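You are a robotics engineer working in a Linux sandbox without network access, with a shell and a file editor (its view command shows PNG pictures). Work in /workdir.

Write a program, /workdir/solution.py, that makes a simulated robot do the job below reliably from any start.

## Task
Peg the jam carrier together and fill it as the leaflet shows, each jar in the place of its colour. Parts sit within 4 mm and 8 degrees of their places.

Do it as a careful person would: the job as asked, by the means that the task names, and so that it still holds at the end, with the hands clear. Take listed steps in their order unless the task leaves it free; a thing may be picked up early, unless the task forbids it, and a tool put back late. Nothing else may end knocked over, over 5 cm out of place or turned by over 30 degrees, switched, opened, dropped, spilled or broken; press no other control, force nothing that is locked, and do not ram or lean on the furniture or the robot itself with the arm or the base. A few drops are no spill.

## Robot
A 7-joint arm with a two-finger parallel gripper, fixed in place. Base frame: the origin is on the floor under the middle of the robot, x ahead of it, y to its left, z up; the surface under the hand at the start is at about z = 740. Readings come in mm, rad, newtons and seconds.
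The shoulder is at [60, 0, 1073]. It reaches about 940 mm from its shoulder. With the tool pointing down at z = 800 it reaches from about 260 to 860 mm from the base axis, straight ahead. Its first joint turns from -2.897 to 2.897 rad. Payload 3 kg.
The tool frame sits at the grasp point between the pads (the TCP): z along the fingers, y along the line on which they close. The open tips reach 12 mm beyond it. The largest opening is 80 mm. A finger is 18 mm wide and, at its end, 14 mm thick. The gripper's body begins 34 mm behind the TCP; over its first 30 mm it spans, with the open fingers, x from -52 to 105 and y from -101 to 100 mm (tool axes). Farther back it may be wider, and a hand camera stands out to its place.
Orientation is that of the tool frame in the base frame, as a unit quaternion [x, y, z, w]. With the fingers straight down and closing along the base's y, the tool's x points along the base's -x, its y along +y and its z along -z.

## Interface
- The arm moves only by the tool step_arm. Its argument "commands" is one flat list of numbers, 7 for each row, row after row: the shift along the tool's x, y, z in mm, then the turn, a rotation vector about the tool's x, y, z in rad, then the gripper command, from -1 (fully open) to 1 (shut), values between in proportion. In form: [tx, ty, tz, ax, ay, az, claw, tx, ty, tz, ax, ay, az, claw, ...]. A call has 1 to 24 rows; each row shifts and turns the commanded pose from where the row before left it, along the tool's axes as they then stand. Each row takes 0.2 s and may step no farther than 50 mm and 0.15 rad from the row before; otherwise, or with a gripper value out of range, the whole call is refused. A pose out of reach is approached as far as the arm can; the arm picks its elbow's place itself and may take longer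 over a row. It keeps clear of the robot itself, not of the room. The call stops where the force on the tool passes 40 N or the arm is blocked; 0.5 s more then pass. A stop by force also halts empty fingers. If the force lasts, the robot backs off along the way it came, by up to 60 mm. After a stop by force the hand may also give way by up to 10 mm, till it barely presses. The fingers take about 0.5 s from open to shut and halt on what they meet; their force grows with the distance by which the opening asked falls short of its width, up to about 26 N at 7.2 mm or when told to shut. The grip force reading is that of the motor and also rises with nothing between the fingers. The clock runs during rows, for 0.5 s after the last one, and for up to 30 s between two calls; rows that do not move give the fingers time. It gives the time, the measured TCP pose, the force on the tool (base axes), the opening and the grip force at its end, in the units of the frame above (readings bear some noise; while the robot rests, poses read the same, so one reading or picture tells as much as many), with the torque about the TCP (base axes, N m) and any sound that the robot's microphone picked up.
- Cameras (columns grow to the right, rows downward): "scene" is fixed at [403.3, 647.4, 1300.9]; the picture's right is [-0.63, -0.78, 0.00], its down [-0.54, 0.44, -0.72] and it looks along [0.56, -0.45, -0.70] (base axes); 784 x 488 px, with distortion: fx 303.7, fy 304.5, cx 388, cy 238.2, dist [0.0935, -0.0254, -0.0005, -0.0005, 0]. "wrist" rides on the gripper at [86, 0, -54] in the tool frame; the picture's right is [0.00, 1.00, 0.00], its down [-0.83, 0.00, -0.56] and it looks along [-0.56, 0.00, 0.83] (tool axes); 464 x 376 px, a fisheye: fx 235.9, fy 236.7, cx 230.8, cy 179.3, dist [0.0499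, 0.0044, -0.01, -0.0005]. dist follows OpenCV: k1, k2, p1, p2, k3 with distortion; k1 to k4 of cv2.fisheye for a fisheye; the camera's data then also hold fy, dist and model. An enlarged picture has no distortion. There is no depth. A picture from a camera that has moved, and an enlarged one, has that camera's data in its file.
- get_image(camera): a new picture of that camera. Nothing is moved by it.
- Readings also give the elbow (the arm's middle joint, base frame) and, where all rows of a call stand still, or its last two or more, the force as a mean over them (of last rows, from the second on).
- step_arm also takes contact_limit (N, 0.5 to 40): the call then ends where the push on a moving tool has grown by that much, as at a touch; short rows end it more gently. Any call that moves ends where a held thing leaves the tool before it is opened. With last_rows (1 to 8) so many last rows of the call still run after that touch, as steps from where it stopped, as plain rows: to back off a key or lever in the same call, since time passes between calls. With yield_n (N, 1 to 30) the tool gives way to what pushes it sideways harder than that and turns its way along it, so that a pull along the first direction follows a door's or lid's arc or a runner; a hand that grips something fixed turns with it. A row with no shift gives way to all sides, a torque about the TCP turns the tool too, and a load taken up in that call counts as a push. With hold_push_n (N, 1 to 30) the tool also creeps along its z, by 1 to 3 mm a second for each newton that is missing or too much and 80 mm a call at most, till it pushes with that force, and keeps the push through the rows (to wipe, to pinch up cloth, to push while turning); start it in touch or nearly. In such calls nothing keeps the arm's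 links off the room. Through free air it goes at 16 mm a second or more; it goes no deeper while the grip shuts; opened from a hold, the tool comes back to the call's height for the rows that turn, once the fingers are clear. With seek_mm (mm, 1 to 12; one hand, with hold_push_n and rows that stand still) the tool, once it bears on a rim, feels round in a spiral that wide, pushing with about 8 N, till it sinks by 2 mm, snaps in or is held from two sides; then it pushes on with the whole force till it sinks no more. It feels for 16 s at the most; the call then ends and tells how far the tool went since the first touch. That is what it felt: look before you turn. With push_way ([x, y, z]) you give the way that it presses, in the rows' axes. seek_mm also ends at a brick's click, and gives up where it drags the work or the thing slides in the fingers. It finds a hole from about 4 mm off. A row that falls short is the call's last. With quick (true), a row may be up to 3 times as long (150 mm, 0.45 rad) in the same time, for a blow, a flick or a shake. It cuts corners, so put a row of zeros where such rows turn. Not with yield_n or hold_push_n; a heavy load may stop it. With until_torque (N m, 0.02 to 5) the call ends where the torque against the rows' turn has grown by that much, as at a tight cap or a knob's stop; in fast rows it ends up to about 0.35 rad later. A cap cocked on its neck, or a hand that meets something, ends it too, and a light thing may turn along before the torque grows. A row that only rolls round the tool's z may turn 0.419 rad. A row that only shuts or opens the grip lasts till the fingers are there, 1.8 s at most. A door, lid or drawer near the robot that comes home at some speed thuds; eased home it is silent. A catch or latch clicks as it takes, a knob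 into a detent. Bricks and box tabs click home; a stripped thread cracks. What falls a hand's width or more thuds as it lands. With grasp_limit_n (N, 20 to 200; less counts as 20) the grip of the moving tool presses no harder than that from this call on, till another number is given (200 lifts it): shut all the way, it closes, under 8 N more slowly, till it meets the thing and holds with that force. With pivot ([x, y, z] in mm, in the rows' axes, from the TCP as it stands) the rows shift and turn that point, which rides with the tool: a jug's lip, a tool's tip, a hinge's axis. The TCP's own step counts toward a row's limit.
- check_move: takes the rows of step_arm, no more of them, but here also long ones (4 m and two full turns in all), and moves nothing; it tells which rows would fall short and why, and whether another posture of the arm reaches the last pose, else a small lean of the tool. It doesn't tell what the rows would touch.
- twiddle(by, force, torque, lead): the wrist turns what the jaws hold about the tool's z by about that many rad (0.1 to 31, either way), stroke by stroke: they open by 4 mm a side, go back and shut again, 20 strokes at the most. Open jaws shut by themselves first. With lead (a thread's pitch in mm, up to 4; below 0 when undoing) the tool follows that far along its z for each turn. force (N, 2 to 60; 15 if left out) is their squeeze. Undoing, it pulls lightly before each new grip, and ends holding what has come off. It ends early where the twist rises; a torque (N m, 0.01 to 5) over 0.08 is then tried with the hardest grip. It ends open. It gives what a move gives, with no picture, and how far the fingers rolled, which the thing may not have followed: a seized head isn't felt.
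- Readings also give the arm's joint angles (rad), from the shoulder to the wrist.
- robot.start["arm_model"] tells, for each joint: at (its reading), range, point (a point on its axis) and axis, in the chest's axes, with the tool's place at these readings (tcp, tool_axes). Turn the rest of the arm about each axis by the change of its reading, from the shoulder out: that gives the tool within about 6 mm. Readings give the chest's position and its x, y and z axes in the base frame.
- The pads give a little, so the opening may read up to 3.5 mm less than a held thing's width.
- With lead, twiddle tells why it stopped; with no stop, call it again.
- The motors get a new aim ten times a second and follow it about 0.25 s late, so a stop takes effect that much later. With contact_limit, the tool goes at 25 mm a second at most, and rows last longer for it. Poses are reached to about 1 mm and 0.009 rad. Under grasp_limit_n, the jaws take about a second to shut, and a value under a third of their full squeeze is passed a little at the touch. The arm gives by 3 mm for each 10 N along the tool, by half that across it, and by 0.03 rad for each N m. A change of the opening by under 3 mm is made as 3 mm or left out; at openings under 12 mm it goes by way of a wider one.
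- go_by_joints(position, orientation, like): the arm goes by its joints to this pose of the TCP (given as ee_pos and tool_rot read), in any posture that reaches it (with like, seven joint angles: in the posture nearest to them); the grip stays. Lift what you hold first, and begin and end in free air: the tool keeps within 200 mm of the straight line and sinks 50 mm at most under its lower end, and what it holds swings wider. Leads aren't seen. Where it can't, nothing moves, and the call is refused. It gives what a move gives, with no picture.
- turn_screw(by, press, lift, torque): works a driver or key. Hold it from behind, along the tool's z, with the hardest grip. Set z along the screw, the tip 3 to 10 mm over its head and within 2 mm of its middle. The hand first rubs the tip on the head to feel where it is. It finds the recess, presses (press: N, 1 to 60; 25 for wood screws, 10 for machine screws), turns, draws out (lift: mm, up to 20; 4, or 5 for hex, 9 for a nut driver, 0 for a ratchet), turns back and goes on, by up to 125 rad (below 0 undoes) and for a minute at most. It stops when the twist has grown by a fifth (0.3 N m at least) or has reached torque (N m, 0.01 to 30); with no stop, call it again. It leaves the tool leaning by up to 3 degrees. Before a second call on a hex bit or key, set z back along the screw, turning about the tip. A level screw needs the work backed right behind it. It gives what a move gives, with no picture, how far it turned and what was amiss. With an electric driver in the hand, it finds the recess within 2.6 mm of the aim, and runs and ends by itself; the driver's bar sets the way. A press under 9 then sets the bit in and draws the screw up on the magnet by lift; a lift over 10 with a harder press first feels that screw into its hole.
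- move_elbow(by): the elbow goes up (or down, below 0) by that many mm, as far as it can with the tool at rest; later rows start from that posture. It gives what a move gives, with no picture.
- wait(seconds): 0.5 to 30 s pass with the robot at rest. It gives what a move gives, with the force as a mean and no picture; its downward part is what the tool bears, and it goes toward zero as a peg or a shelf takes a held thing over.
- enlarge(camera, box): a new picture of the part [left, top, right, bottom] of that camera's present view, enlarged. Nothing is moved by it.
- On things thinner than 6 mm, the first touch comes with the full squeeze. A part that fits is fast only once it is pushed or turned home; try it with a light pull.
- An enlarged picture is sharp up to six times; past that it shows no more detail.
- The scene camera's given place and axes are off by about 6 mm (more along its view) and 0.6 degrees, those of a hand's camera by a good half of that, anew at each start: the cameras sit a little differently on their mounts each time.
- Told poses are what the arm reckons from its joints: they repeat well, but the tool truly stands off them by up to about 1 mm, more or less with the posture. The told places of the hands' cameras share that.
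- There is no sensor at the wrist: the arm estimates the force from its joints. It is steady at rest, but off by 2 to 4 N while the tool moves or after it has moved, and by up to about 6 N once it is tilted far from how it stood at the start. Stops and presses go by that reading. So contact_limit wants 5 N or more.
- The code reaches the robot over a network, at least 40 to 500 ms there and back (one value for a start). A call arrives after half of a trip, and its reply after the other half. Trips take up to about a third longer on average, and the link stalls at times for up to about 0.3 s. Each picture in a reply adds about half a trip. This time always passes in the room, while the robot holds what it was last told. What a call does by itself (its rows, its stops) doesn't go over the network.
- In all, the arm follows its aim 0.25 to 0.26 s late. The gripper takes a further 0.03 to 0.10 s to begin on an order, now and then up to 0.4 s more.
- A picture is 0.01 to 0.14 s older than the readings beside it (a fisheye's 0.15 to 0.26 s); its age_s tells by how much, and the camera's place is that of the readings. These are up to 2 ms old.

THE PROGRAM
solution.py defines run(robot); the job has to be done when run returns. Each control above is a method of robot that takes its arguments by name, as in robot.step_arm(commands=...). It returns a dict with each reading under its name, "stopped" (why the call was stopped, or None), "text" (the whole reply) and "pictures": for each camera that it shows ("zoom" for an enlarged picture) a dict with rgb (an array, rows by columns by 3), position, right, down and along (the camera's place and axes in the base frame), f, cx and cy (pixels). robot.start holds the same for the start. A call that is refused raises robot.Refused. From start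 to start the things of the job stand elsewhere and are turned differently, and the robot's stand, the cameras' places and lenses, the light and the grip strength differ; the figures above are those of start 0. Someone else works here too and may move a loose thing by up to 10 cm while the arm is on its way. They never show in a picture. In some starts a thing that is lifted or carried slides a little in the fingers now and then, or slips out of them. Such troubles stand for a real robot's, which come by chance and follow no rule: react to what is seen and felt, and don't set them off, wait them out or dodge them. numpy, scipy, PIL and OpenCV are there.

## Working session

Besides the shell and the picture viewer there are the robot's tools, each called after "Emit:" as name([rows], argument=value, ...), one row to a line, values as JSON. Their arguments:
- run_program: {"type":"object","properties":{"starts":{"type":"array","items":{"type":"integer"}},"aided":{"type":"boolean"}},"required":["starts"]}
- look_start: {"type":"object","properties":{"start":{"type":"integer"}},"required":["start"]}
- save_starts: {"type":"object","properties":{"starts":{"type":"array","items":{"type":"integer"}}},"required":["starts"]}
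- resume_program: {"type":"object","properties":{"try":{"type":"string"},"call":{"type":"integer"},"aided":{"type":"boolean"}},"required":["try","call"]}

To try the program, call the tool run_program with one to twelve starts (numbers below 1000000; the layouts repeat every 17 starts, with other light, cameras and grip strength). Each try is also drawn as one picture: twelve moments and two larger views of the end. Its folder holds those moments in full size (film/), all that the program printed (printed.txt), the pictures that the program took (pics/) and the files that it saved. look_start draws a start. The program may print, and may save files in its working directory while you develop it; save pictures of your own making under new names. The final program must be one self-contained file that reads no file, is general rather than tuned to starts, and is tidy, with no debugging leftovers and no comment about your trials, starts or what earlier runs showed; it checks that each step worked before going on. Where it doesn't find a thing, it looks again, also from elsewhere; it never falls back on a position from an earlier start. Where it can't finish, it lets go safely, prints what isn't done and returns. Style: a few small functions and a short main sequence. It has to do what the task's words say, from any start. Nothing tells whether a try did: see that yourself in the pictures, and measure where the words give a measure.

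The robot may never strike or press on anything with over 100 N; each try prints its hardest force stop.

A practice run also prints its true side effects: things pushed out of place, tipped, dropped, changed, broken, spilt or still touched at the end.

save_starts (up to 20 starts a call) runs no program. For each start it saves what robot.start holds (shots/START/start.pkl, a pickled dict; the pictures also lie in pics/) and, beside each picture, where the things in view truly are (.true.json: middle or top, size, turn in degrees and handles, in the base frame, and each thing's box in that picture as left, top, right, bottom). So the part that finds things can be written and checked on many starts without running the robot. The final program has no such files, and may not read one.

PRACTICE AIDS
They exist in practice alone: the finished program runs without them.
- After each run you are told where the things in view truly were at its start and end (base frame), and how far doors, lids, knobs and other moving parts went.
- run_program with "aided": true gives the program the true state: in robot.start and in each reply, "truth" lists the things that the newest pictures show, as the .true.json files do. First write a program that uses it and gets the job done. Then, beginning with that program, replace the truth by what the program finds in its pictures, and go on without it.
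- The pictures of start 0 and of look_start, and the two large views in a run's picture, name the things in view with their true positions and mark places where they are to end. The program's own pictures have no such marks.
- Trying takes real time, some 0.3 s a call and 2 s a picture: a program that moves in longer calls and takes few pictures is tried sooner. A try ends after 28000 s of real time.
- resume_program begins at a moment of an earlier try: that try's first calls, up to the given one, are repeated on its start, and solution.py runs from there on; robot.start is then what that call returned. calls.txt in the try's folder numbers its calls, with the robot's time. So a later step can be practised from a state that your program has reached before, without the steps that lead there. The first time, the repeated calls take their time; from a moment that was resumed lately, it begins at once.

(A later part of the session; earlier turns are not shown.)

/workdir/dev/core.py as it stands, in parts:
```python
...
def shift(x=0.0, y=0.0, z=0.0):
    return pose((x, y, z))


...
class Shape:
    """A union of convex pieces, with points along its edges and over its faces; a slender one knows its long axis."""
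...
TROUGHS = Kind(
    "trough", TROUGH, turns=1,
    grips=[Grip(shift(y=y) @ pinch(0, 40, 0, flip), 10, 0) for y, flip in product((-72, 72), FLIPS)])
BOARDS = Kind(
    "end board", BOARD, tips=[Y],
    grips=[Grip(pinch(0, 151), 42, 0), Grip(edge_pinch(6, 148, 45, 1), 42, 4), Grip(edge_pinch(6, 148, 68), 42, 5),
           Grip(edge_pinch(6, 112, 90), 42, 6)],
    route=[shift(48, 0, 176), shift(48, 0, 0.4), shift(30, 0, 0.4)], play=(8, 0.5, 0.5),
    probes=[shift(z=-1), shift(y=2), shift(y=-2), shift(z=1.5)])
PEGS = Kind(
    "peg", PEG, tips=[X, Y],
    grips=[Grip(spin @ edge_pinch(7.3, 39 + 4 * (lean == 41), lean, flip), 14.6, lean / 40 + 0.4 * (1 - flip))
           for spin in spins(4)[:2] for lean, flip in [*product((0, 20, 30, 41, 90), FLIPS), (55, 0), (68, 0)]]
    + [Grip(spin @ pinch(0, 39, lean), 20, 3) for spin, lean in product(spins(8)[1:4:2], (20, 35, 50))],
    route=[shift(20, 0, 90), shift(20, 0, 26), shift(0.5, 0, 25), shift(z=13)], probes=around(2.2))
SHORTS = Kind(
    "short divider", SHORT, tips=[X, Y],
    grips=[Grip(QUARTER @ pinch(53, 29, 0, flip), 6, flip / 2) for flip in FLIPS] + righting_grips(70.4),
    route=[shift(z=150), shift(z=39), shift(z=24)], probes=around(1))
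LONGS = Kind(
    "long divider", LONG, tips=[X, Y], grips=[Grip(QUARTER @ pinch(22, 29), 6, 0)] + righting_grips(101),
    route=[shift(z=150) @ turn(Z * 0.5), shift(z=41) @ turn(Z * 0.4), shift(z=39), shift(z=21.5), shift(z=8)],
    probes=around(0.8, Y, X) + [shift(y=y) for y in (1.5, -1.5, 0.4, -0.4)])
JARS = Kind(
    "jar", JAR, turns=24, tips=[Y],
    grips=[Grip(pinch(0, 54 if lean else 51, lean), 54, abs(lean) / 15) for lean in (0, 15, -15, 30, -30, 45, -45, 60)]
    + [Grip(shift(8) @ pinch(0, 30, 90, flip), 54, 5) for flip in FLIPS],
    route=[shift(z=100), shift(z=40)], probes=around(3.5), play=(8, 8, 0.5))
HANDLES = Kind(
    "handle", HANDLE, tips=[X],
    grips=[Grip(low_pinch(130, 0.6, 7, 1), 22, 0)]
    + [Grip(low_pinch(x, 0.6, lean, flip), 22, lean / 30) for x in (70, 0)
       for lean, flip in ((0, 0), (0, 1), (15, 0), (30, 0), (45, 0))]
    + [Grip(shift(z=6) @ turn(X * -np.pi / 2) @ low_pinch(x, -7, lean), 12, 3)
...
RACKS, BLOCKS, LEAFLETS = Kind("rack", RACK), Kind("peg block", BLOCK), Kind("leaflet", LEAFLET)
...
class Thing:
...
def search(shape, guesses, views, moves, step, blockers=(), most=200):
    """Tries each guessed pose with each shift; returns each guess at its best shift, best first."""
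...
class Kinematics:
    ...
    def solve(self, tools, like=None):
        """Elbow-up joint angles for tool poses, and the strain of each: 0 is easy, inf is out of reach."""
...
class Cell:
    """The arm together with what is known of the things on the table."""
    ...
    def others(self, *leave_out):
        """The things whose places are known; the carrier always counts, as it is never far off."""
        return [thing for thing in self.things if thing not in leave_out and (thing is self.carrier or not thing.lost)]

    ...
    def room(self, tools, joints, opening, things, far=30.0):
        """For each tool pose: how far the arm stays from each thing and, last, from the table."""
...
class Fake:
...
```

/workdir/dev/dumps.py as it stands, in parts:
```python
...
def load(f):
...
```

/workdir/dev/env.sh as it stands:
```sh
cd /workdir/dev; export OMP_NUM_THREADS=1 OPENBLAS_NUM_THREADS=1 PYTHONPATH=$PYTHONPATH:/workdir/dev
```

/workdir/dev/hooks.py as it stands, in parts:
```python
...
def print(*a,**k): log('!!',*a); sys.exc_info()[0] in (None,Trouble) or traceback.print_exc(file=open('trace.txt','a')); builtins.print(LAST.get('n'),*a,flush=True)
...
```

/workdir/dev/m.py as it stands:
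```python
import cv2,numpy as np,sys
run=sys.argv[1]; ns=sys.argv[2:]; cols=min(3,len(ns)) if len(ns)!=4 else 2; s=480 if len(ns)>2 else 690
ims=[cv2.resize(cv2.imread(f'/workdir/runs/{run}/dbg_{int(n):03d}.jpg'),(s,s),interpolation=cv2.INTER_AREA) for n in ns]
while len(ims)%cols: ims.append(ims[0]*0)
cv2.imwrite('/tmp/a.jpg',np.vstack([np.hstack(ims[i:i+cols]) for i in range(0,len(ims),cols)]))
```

```bash
cd /workdir/dev; . ./env.sh; awk '/== STEP 12/,/== STEP 14/' ../runs/045_start71/log.txt | cut -c1-200; grep -h "seated" ../runs/045_*/log.txt | awk '{gsub(/[][]/,""); if ($2*$2+$3*$3+$4*$4>4 || $5<0.6) print}' | tr '\n' ';'; echo; grep -h INSPECT ../runs/045_*/log.txt | sed 's/(0\./(/g' | cut -c1-480; cat > t60.py <<'E'
from core import *
import glob
np.set_printoptions(precision=2,suppress=True,linewidth=170)
K={k.name:k for k in (TROUGHS,BOARDS,JARS,HANDLES,RACKS,BLOCKS,LEAFLETS,SHORTS,LONGS,PEGS)}
run='/workdir/runs/045_start70'; T,goal,aim,joints,width,grip=pickle.load(open(sorted(glob.glob(run+'/noway*'))[0],'rb'))
R=Fake(2); R.start.update({k:v for k,v in pickle.load(open(run+'/state1.pkl','rb'))['start'].items() if k!='pictures'}); cell=Cell(R); k=cell.arm.kinematics
j,s=k.solve([goal]); print('goal',j,s,'limits',k.limits,'now',joints)
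ends=np.array([shift(z=z)@goal for z in range(0,400,20)]); J,S=k.solve(ends,j[0]); print(np.c_[J,S])
starts=np.array([shift(z=z)@aim for z in range(0,400,40)]); J,S=k.solve(starts,joints); print(aim[:3,3],np.c_[J,S])
for n,p,pieces,lost,h in T:
    t=Thing(K[n],p,Shape(pieces) if n=='trough' else None); t.lost=lost; cell.things.append(t)
    if h: cell.held=t
cell.carrier=cell.things[0]; cell.grip=grip; J,S=k.solve(ends,j[0]); print([t.kind.name for t in cell.others(cell.held)]); print(cell.room(ends,J,width,cell.others(cell.held)))
E
python3 t60.py; python3 m.py 045_start72 183 185 186 191
```

```text
== STEP 12 jar call 611 real 1433 clock 1085
  look jar purple [-0.1 1.0 0.0 0.0 -0.0 0.1] 0.91 #117
PICK jar purple grip 1 cost 1.9 at [572.3 664.4] call 616
  hover 0.93 [-1.2 0.8 0.2] #118 
  width 53.7
   hand [0.0 0.0 -0.0 -0.0 -0.0 0.0] 0.76 car [0.9 0.3 0.3] 0.78 at [0.3 0.3 94.1 0.0 -0.0 -0.2] F [-1.0 -0.3 -0.1] #119
   hand [0.0 0.2 0.0 -0.0 -0.0 -0.0] 0.75 car [0.2 0.4 -0.1] 0.84 at [0.2 0.1 40.3 0.0 -0.0 -0.0] F [-1.0 -0.3 -1.3] #120
   hand [0.2 -0.1 -0.0 -0.0 -0.0 -0.0] 0.82 car [-0.0 -0.2 0.1] 0.82 at [0.1 -0.2 0.6 -0.0 0.1 -0.1] F [-0.8 -0.1 -0.3] #121
    car [-0.4 -0.1 -0.0] 0.85 at  F [-1.9 -2.0 -2.4] #122
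  seated [2.6 -0.7 0.0] 0.91 #123
== STEP 13 jar call 646 real 1510 clock 1151
  look jar purple [0.1 -0.3 -0.0 0.0 0.0 -0.0] 0.89 #124
PICK jar purple grip 5 cost 5.2 at [811.7 468.3] call 651
  hover 0.74 [-1.0 -0.3 -2.4] #125 
  width 54.1
   hand [0.0 0.0 0.0 -0.0 -0.0 -0.0] 0.90 car [-0.1 0.6 -0.0] 0.73 at [1.2 0.3 93.4 -0.1 0.2 -0.1] F [-0.4 -1.6 -1.4] #126
   hand [-0.2 -0.2 -0.2 0.0 -0.0 0.0] 0.86 car [0.0 0.1 0.2] 0.72 at [1.1 -0.3 40.3 0.3 -0.4 -0.3] F [-1.0 -0.1 -0.8] #127
   hand [-0.6 -0.1 -0.3 0.0 -0.1 0.0] 0.92 car [0.5 -0.3 -0.2] 0.61 at [0.2 -0.2 -0.4 -0.1 0.1 0.4] F [-2.0 -2.7 -2.5] #128
    car [-0.0 -0.0 0.2] 0.76 at  F [-1.1 -1.9 -2.2] #129
  seated [-1.3 2.0 -0.0] 0.59 #130
== STEP 14 jar call 682 real 1587 clock 1214
  seated 0.1 -0.1 2.3 0.88 #62;  seated 0.3 -0.0 4.2 0.93 #185;  seated 0.1 0.1 -2.8 0.61 #58;  seated 2.6 -0.7 0.0 0.91 #123;  seated -1.3 2.0 -0.0 0.59 #130;  seated -2.3 -1.0 -0.0 0.93 #124;  seated 0.1 0.1 -3.9 0.93 #183;  seated 3.2 -0.1 -0.0 0.86 #27;  seated -2.8 -0.0 -0.0 0.81 #124;  seated 1.9 1.0 0.0 0.81 #112;  seated -0.5 0.8 0.0 0.52 #121;  seated -0.2 0.0 0.7 0.38 #109;  seated -2.0 -0.2 -0.0 0.79 #139;
INSPECT [0.3 0.3 0.1](92) [1.2 -0.0 0.0](93) [-0.1 0.0 1.4](73) [-0.0 -0.0 1.1](76) [0.0 -0.0 1.1](77) [-0.1 0.1 0.8](89) [0.1 0.2 0.3](84) [-0.3 0.2 0.7](77) [-0.0 -0.0 0.3](80) [0.3 0.0 -0.0](92) [1.3 -0.3 0.1](91) [-0.5 0.6 -0.1](84) [1.6 -0.5 -0.1](87) [0.0 -0.2 -0.1](79) [1.2 0.1 -0.0](87) [0.8 0.0 0.0](88) [0.2 -0.1 0.4](89) [-0.2 -0.1 0.4](88) # [169, 170, 171]
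INSPECT [0.7 -0.1 -0.1](93) [1.0 -0.1 -0.0](92) [-0.1 0.0 1.1](74) [0.0 -0.0 0.5](69) [0.1 0.1 0.4](75) [0.1 0.1 0.5](78) [-0.2 -0.2 0.5](79) [0.1 -0.1 0.4](61) [0.1 -0.1 0.4](77) [-0.4 -0.7 -0.1](78) [-0.6 -0.4 -0.1](84) [0.3 0.2 -0.1](73) [0.4 -0.6 -0.1](81) [-0.5 0.4 -0.1](72) [-0.1 -0.8 -0.1](85) [0.2 0.2 -0.0](81) [-0.1 -0.1 0.3](89) [-0.1 0.0 0.4](86) # [268, 269, 270]
INSPECT [0.2 -0.2 0.1](94) [1.0 0.1 0.1](85) [0.1 -0.2 1.4](63) [0.0 0.0 -7.0](78) [0.1 -0.0 1.2](61) [-0.0 0.0 1.3](78) [-0.2 -0.1 1.2](74) [-0.1 0.2 1.2](83) [0.2 0.0 -0.1](58) [0.2 0.1 0.0](86) [-0.0 0.5 -0.1](78) [0.9 0.5 -0.1](79) [-0.3 -0.8 0.0](71) [0.3 -0.7 -0.1](65) [0.7 -0.6 -0.1](72) [0.3 -0.2 -0.2](70) [-0.0 0.1 0.3](87) [0.2 0.0 -0.9](88) # [183, 184, 185]
INSPECT [0.2 0.1 0.1](91) [1.5 0.2 0.0](84) [-0.1 0.0 1.5](70) [-0.1 -0.0 1.3](78) [0.1 -0.0 0.8](66) [-0.1 0.0 0.4](72) [0.0 -0.1 1.4](62) [-0.1 0.2 1.5](71) [0.1 -0.1 0.4](71) [-0.5 0.6 -0.0](79) [0.6 1.2 -0.0](77) [4.0 -0.1 -0.1](68) [-1.9 -0.3 -0.0](69) [0.2 1.4 -0.1](67) [-0.1 0.1 -0.1](66) [0.1 -0.1 -0.2](71) [0.2 -0.3 0.3](79) [0.1 -0.1 -0.7](82) # [176, 177, 178]
INSPECT [0.8 -0.2 0.1](84) [1.3 0.1 0.1](85) [0.0 -0.0 1.0](63) [-0.1 0.0 1.1](56) [0.1 -0.0 0.4](70) [0.1 0.1 0.4](68) [-0.3 -0.2 1.9](81) [0.2 0.2 1.8](74) [-0.1 0.1 1.5](58) [-1.1 0.3 -0.0](69) [0.5 -0.3 0.0](71) [-0.5 -0.3 0.0](58) [1.1 -0.3 -0.1](67) [-0.2 -0.9 -0.1](65) [1.9 0.5 -0.1](72) [0.0 0.0 -0.0](59) [0.0 -0.0 0.4](79) [0.2 0.1 -0.2](78) # [206, 207, 208]
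INSPECT [0.6 -0.1 -0.0](89) [0.1 -0.0 -0.0](86) [-0.2 -0.0 1.3](62) [0.1 0.0 1.2](75) [0.3 -0.0 -0.4](74) [0.1 0.1 -0.2](73) [-0.1 -0.2 1.3](70) [-0.2 0.1 1.0](61) [0.1 -0.1 0.5](61) [0.5 0.1 -0.0](66) [-0.7 0.1 0.0](75) [-0.1 -0.4 -0.1](66) [1.9 -0.1 -0.1](75) [0.7 -0.2 -0.1](65) [2.7 0.4 -0.1](77) [0.1 -0.1 0.0](81) [-0.2 0.1 -0.1](75) [-0.3 -0.0 -0.3](83) # [177, 178, 179]
INSPECT [0.5 0.1 0.1](87) [1.4 0.1 0.0](79) [-0.1 -0.1 1.2](65) [-0.1 -0.0 1.0](59) [0.0 0.0 1.5](58) [0.1 0.3 0.2](77) [-0.2 -0.2 2.0](76) [0.0 0.2 1.9](64) [0.0 -0.0 1.1](54) [-0.2 -0.2 -0.1](65) [0.1 0.6 0.0](66) [2.0 -0.2 -0.0](52) [0.7 0.6 0.0](67) [-0.1 0.1 -0.0](56) [0.5 -1.2 0.0](70) [0.3 0.1 0.0](69) [0.0 -0.0 0.1](71) [-0.0 -0.1 0.6](78) # [170, 171, 172]
INSPECT [0.6 -0.1 0.0](90) [1.3 -0.0 0.1](78) [-0.0 0.0 0.6](61) [0.0 -0.0 0.5](49) [0.1 -0.0 0.6](64) [-0.2 0.1 0.6](71) [0.1 0.1 0.8](62) [0.1 -0.1 1.4](49) [-0.3 0.1 2.8](60) [0.1 -0.9 0.0](67) [0.5 -0.6 0.0](70) [-0.1 0.6 0.0](64) [0.2 -1.3 -0.0](60) [-0.7 -1.1 -0.2](59) [-0.1 -1.0 -0.1](73) [0.8 0.1 -0.0](69) [0.2 -0.2 0.1](76) [-0.1 -0.0 -0.2](79) # [189, 190, 191]
goal [[ 0.72  0.62 -0.    1.53 -0.25  1.46 -3.56]] [0.66] limits [[-2.25 -1.73 -2.86  0.1  -2.86 -0.58 -3.65]
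 [ 2.25  1.73  2.86  3.04  2.86  3.12  2.08]] now [ 0.29 -0.33  0.02  2.3   0.01  1.18 -0.01]
[[ 0.72  0.62 -0.    1.53 -0.25  1.46 -3.56  0.66]
 [ 0.72  0.6  -0.    1.52 -0.25  1.49 -3.57   inf]
 [ 0.72  0.58 -0.    1.5  -0.24  1.53 -3.58   inf]
 [ 0.72  0.56 -0.    1.48 -0.24  1.57 -3.59   inf]
 [ 0.72  0.54 -0.    1.46 -0.24  1.61 -3.59   inf]
 [ 0.72  0.53 -0.    1.43 -0.24  1.65 -3.6    inf]
 [ 0.73  0.51 -0.    1.4  -0.24  1.69 -3.61   inf]
 [ 0.73  0.51 -0.    1.36 -0.25  1.74 -3.62   inf]
 [ 0.73  0.5  -0.    1.32 -0.25  1.78 -3.63   inf]
 [ 0.73  0.5  -0.    1.27 -0.25  1.83 -3.64   inf]
 [ 0.73  0.5   0.    1.22 -0.25  1.88 -3.65   inf]
 [ 0.73  0.51  0.    1.15 -0.26  1.94 -3.65   inf]
 [ 0.73  0.53  0.    1.08 -0.26  2.   -3.65   inf]
 [ 0.74  0.55  0.    0.99 -0.27  2.06 -3.65   inf]
 [ 0.74  0.59  0.01  0.88 -0.28  2.13 -3.65   inf]
 [ 0.74  0.65  0.01  0.71 -0.3   2.23 -3.65   inf]
 [ 0.75  0.78  0.    0.43 -0.34  2.37 -3.65   inf]
 [ 0.75  0.7   0.    0.55 -0.31  2.34 -3.65   inf]
 [ 0.76  0.61 -0.    0.54 -0.31  2.33 -3.65   inf]
 [ 0.77  0.71 -0.01  0.53 -0.33  2.35 -3.65   inf]]
[ 488.35  137.4  1120.  ] [[ 0.31 -0.33  0.    2.3   0.    1.18 -0.    0.  ]
 [ 0.31 -0.35  0.    2.21  0.    1.28 -0.    0.  ]
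 [ 0.31 -0.35  0.    2.11  0.    1.38 -0.    0.  ]
 [ 0.31 -0.34  0.    2.    0.    1.48 -0.    0.  ]
 [ 0.31 -0.32  0.    1.88  0.    1.59 -0.    0.  ]
 [ 0.31 -0.29  0.    1.74  0.    1.69 -0.    0.  ]
 [ 0.31 -0.24  0.    1.58  0.    1.8  -0.    0.  ]
 [ 0.31 -0.17  0.    1.39  0.    1.92 -0.    0.  ]
 [ 0.31 -0.07  0.    1.15  0.    2.06 -0.    0.  ]
 [ 0.31  0.13  0.    0.74  0.    2.27 -0.    0.22]]
['trough', 'rack', 'leaflet', 'peg block', 'jar', 'jar', 'handle', 'peg']
[[ 16.92  30.    30.    30.    30.    30.    30.    30.   161.84]
 [ 30.    30.    30.    30.    30.    30.    30.    30.   181.84]
 [ 30.    30.    30.    30.    30.    30.    30.    30.   201.84]
 [ 30.    30.    30.    30.    30.    30.    30.    30.   221.84]
 [ 30.    30.    30.    30.    30.    30.    30.    30.   241.84]
 [ 30.    30.    30.    30.    30.    30.    30.    30.   261.84]
 [ 30.    30.    30.    30.    30.    30.    30.    30.   281.84]
 [ 30.    30.    30.    30.    30.    30.    30.    30.   301.84]
 [ 30.    30.    30.    30.    30.    30.    30.    30.   321.84]
 [ 30.    30.    30.    30.    30.    30.    30.    30.   341.84]
 [ 30.    30.    30.    30.    30.    30.    30.    30.   361.84]
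 [ 30.    30.    30.    30.    30.    30.    30.    30.   381.84]
 [ 30.    30.    30.    30.    30.    30.    30.    30.   401.84]
 [ 30.    30.    30.    30.    30.    30.    30.    30.   421.84]
 [ 30.    30.    30.    30.    30.    30.    30.    30.   441.84]
 [ 30.    30.    30.    30.    30.    30.    30.    30.   461.84]
 [ 30.    30.    30.    30.    30.    30.    30.    30.   477.39]
 [ 30.    30.    30.    30.    30.    30.    30.    30.   499.39]
 [ 30.    30.    30.    30.    30.    30.    30.    30.   521.84]
 [ 30.    30.    30.    30.    30.    30.    30.    30.   495.  ]]
```

View /tmp/a.jpg

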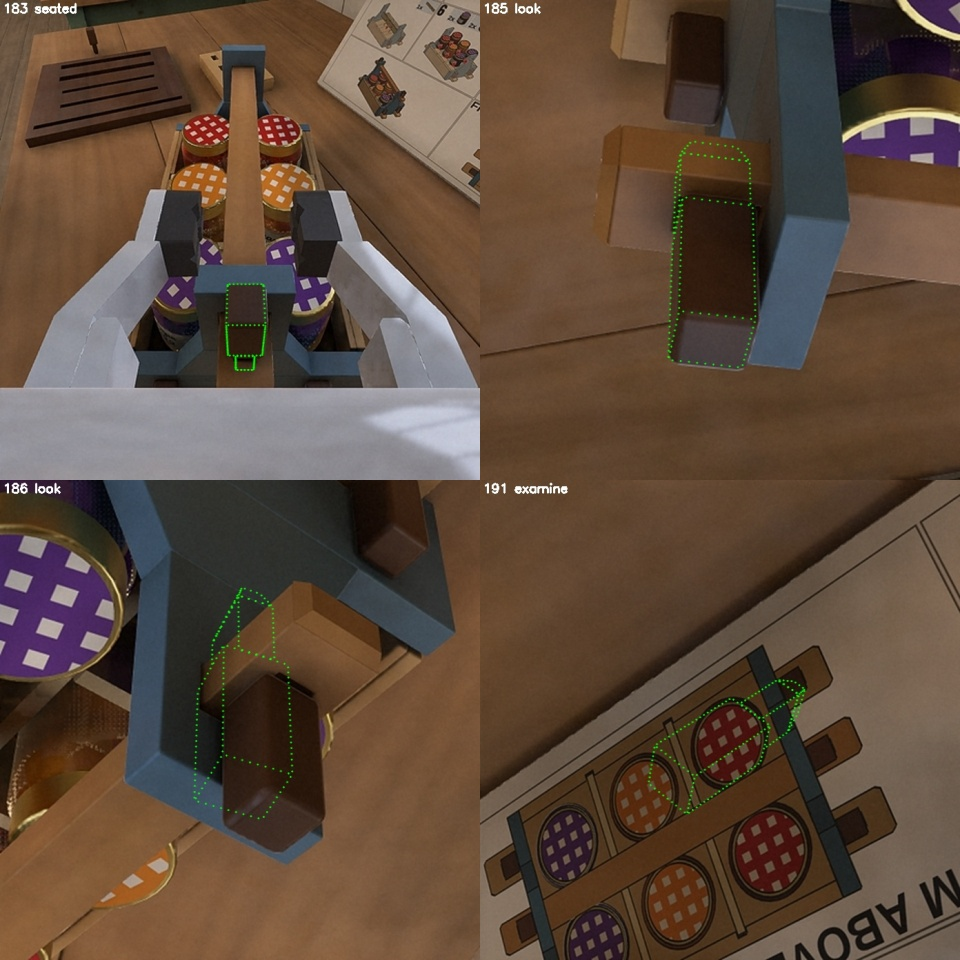

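View /workdir/runs/045_start71/film.png

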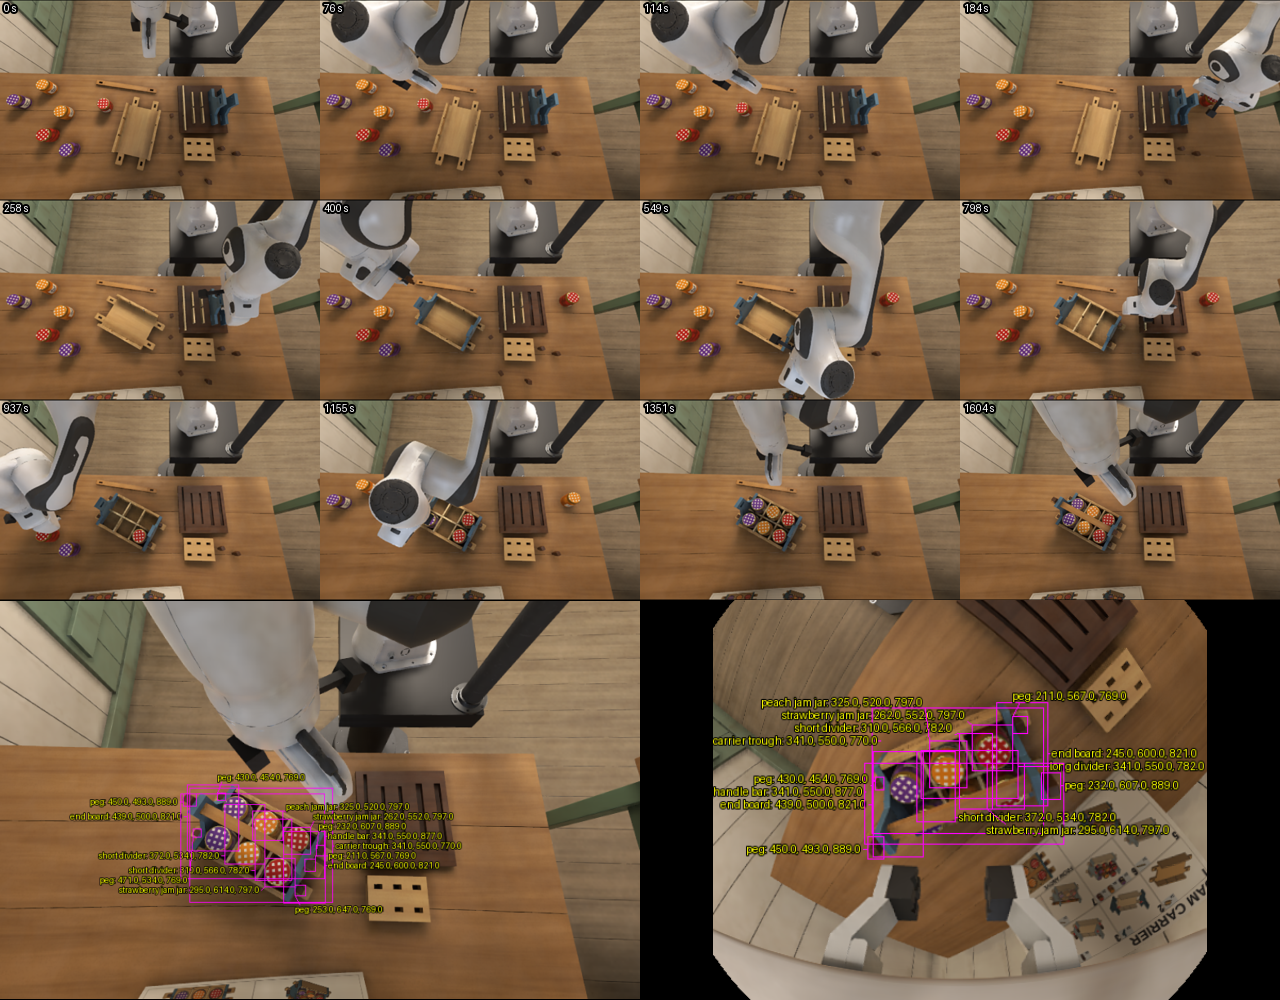

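```bash
cd /workdir/dev; . ./env.sh; cat > t61.py <<'E'
import glob,re,numpy as np
np.set_printoptions(precision=1,suppress=True,linewidth=200)
D=[]
for f in sorted(glob.glob('/workdir/runs/0[2-4]*/log.txt')):
    t=open(f).read()
    m=re.search(r'INSPECT (.*) #',t)
    if not m: continue
    I=[np.array(x.split(),float) for x in re.findall(r'\[([^\]]*)\]',m.group(1))]
    if len(I)!=18: continue
    for n in range(10,16):
        s=re.search(r'== STEP %d .*?(?=== STEP)'%n,t,re.S)
        if not s: continue
        S=[np.array(x.split(),float) for x in re.findall(r'seated \[([^\]]*)\]',s.group(0))]; g=re.findall(r'PICK jar \w+ grip (\d+)',s.group(0))
        if not S: continue
        a,b=np.hypot(*S[-1][:2]),np.hypot(*I[n-1][:2]); D.append((a,b,np.hypot(*(S[-1]-I[n-1])[:2]),int(g[-1]),np.hypot(*S[0][:2])))
        if len(S)>1 or a>1.8 or b>2.2: print(f[14:-8],n,'grip',g,*[x[:2] for x in S],'->',I[n-1][:2])
D=np.array(D); print(len(D),np.percentile(D[:,:3],[50,90,97,100],axis=0))
for g in np.unique(D[:,3]): print(g,(D[:,3]==g).sum(),D[D[:,3]==g,4].mean().round(2),D[D[:,3]==g,1].mean().round(2))
E
python3 t61.py; grep -A14 "seated \[0.3 -0.0 4.2\]" ../runs/045_start68/log.txt | cut -c1-170; awk '/== STEP 7/,/== STEP 8/' ../runs/045_start68/log.txt | cut -c1-150 | awk 'NR<22 || /!!|BACK|PICK|PUT/'; grep -B8 -A6 passed ../runs/045_start70/log.txt | cut -c1-150
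```

```text
028_start17 13 grip ['5'] [-0.2 -0.1] -> [-2.3  0.1]
028_start21 10 grip ['1'] [ 1.  -0.5] -> [ 1.8 -1.6]
028_start21 13 grip ['5'] [-0.4 -0.4] -> [-3.   1.7]
028_start23 12 grip ['1'] [ 0.2 -1.9] -> [0.9 1. ]
029_start35 11 grip ['6'] [-1.6 -1.8] -> [-1.3 -1.3]
029_start37 10 grip ['1'] [-3.4  0.6] [-0.5 -1. ] -> [ 0.  -1.4]
029_start37 13 grip ['5'] [-2.6 -0.2] -> [0.  0.8]
029_start39 13 grip ['5'] [-2.2 -0.9] -> [0.5 0.4]
029_start41 11 grip ['4'] [-1.  -1.7] -> [-2.4 -0.7]
029_start45 13 grip ['5'] [-1.9 -0.9] -> [-0.3  0.6]
029_start46 13 grip ['5'] [-1.   2.9] -> [-1.1 -0.1]
029_start46 14 grip ['0'] [1.5 1.2] -> [1.9 1.3]
044_start58 13 grip ['5'] [-3.8  0.2] [-0.2 -0.3] -> [ 1.3 -0.8]
044_start65 13 grip ['5'] [-2.2  0.3] -> [ 0.2 -0.6]
045_start71 12 grip ['1'] [ 2.6 -0.7] -> [ 4.  -0.1]
045_start71 13 grip ['5'] [-1.3  2. ] -> [-1.9 -0.3]
045_start73 11 grip ['4'] [ 1.2 -1.4] -> [ 0.5 -0.3]
045_start74 13 grip ['5'] [-2.8 -0. ] [-1.  -0.2] -> [ 1.9 -0.1]
045_start74 15 grip ['0'] [1.8 0.5] -> [2.7 0.4]
045_start75 12 grip ['1'] [1.9 1. ] -> [ 2.  -0.2]
045_start76 13 grip ['5'] [-2.  -0.2] -> [ 0.2 -1.3]
186 [[0.7 0.8 0.8]
 [1.5 1.8 1.6]
 [2.3 2.3 2.7]
 [3.1 4.  3.3]]
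0.0 74 0.72 0.96
1.0 53 0.9 0.95
2.0 1 0.5 0.54
3.0 3 0.47 1.17
4.0 35 0.99 0.94
5.0 18 1.66 1.25
6.0 2 1.51 1.13
  seated [0.3 -0.0 4.2] 0.93 #185
  hover 1.00 [0.7 -6.4 0.1] #186 
  width 5.6
  stop: stopped in row 2: the force on the tool changed by as much as was asked; the commanded pos [-2.0 -1.8 3.7] call 808 
   hand [0.0 0.0 -0.0 -0.0 0.0 -0.0] 1.00 car [-3.4 1.5 -0.1] 0.86 at [-0.3 -7.7 4.3 0.4 0.1 0.3] F [-1.6 -1.4 3.0] #187
    car [0.6 -0.1 -0.0] 0.89 at  F [0.4 -0.1 1.1] #188
  seated [0.1 -0.0 -0.1] 0.93 #189
== STEP 10 jar call 815 real 1917 clock 1017
  look jar red [0.0 -0.3 0.0 0.0 -0.0 0.1] 0.99 #190
PICK jar red grip 1 cost 1.9 at [414.2 82.7] call 819
  hover 0.94 [-0.6 -0.2 0.1] #191 
  width 53.5
   hand [0.5 0.1 0.3 0.0 0.0 0.0] 0.95 car [-0.5 -0.6 -0.1] 0.77 at [-0.2 0.9 99.8 0.2 0.2 0.2] F [1.1 -0.9 -1.6] #192
   hand [0.8 -0.3 0.5 0.0 0.0 0.0] 0.87 car [-0.1 -0.4 0.1] 0.83 at [-0.3 -0.2 40.0 -0.3 -0.2 -0.2] F [2.3 0.1 -3.9] #193
   hand [1.0 -0.5 0.6 0.1 0.0 0.0] 0.88 car [0.3 0.1 -0.0] 0.85 at [0.1 -0.7 0.1 -0.0 0.1 -0.2] F [0.3 -1.2 -1.1] #194
== STEP 7 short divider call 353 real 748 clock 506
  look short divider  [-0.9 0.7 -0.0 -0.0 0.0 -0.3] 0.86 #63
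PICK short divider  grip 0 cost 1.5 at [515.4 386.1] call 357
  hover 0.95 [0.4 -0.6 -0.0] #64 
  width 6.0
   hand [2.1 -0.6 -3.3 -0.0 0.0 -0.2] 0.76 car [-0.5 -0.9 0.1] 0.90 at [0.2 -3.2 153.4 0.1 0.0 -0.0] F [-0.3 -2.5 1.8] #65
   hand [2.1 -0.6 -3.3 -0.0 0.0 -0.1] 0.74 car [-0.1 -0.7 -0.1] 0.93 at [-0.2 -0.8 40.0 0.1 0.0 0.1] F [1.3 0.1 2.3] #66
   hand [2.1 -0.7 -3.3 -0.1 0.0 -0.1] 0.75 car [-0.1 -1.8 0.3] 0.95 at [-0.0 -2.2 23.8 0.1 0.1 -0.2] F [-0.5 -1.6 2.3] #67
   hand [2.2 -0.8 -3.3 -0.1 0.0 -0.1] 0.73 car [0.4 -1.6 0.1] 0.86 at [-0.0 -1.9 24.1 -0.0 0.1 -0.3] F [1.5 -1.6 2.4] #68
   hand [2.2 -0.8 -3.2 -0.1 0.0 -0.0] 0.78 car [0.3 -1.9 0.1] 0.84 at [-0.0 -1.9 23.9 -0.0 0.1 -0.3] F [1.0 -1.1 0.8] #69
  stop: stopped in row 5: the force on the tool changed by as much as was asked; the commanded pos [-1.9 -1.1 10.2] call 388 
   hand [2.2 -0.5 -3.2 -0.0 -0.0 0.0] 0.81 car [-0.0 -2.4 0.2] 0.92 at [-0.1 -2.2 3.2 -0.1 0.0 0.1] F [0.7 -0.8 4.2] #70
   hand [2.2 -0.5 -3.2 -0.0 -0.0 0.1] 0.79 car [-0.1 -0.1 0.0] 0.91 at [0.3 -2.2 3.3 -0.2 0.0 0.0] F [3.3 -2.7 10.1] #71
   hand [2.2 -0.6 -3.2 -0.1 -0.0 0.1] 0.82 car [0.3 -0.0 -0.2] 0.91 at [0.4 -2.3 3.3 -0.2 -0.3 -0.0] F [4.5 -1.3 13.9] #72
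  stop: stopped in row 5: the force on the tool changed by as much as was asked; the commanded pos [0.8 -1.1 2.2] call 398 
   hand [2.2 -0.7 -3.3 -0.1 -0.0 0.1] 0.82 car [-1.5 -2.7 -0.3] 0.97 at [0.3 -2.6 3.1 -0.1 0.1 0.0] F [0.7 -1.6 2.5] #73
   hand [2.2 -0.7 -3.3 -0.1 -0.0 0.1] 0.83 car [0.0 -0.3 -0.0] 0.96 at [0.5 -2.6 3.3 -0.3 -0.1 0.0] F [2.5 -5.0 8.4] #74
   hand [2.2 -0.8 -3.3 -0.1 -0.0 0.1] 0.76 car [0.2 -1.2 -0.3] 0.91 at [1.2 -2.3 3.2 -0.4 -0.1 0.4] F [4.7 -4.9 13.6] #75
  stop: stopped in row 5: the force on the tool changed by as much as was asked; the commanded pos [1.7 -1.1 2.3] call 408 
   hand [2.2 -0.8 -3.3 -0.1 -0.0 0.1] 0.92 car [1.2 -2.5 0.1] 0.82 at [-0.1 -3.0 3.0 -0.3 -0.0 -0.1] F [0.8 -0.8 2.7] #76
   hand [2.2 -0.6 -3.3 -0.1 -0.0 0.1] 0.85 car [0.6 -0.9 -0.0] 0.93 at [0.3 -1.7 2.6 0.1 -0.2 -0.0] F [4.6 -1.0 8.7] #77
  BACK 3
  BACK 3
!! the short divider did not go in; trying again
  BACK 0
 PUT at [737.2 -10.5]
PICK short divider  grip 0 cost 0.9 at [738.1 -12.9] call 546
  hover 1.00 [-0.2 1.3 -0.0] #96 
  width 6.0
   hand [0.0 0.0 -0.0 0.0 0.0 -0.0] 0.94 car [0.3 -0.4 0.1] 0.73 at [0.4 0.3 150.0 0.1 0.0 28.5] F [-1.4 1.4 1.7] #97
   hand [0.0 0.0 -0.1 0.0 0.0 -0.0] 0.97 car [-0.7 -0.3 0.1] 0.81 at [0.1 -0.5 40.5 -0.1 0.2 23.3] F [-1.4 1.3 0.8] #98
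   hand [0.0 0.0 -0.1 0.0 0.0 -0.0] 1.00 car [-0.1 -0.2 -0.0] 0.85 at [0.3 -0.2 38.3 0.1 0.0 -0.4] F [-2.3 2.2 -0.2] #99
   hand [0.0 0.0 -0.1 0.0 0.0 -0.0] 1.00 car [-0.7 0.3 0.0] 0.82 at [-0.0 -0.8 21.8 0.0 0.1 0.1] F [-0.8 3.0 -0.1] #100
  stop: stopped in row 3: the force on the tool changed by as much as was asked; the commanded pos [-0.9 2.5 1.1] call 530 
   hand [0.0 0.0 -0.2 0.0 0.0 -0.0] 1.00 car [0.5 -0.1 0.0] 0.83 at [-0.0 0.1 18.9 0.0 -0.1 0.0] F [-1.1 2.6 1.2] #101
  stop: stopped in row 3: the force on the tool passed its limit at 40 N (the readings are from af [-0.3 0.7 0.6] call 534 ['insert', '<genexpr>', 'en
   hand [0.0 0.0 -0.2 0.0 0.0 -0.0] 1.00 car [-0.2 0.1 0.1] 0.77 at [-0.0 0.1 19.5 0.0 -0.1 -0.0] F [-0.3 0.6 0.8] #102
   hand [0.0 0.0 -0.2 0.0 0.0 -0.0] 1.00 car [-0.0 0.3 0.1] 0.67 at [0.2 -0.7 7.5 0.0 -0.1 -0.1] F [0.0 0.7 -0.2] #103
   hand [-0.8 -0.1 -0.3 -0.0 0.0 -0.0] 1.00 car [0.4 0.0 -0.1] 0.75 at [-0.3 0.6 0.6 0.0 -0.1 -0.0] F [-1.0 0.6 -0.2] #104
    car [0.8 -0.4 -0.2] 0.84 at  F [0.2 1.1 -1.4] #105
  seated [0.0 -0.0 0.6] 0.89 #106
== STEP 10 jar call 548 real 1263 clock 873
```

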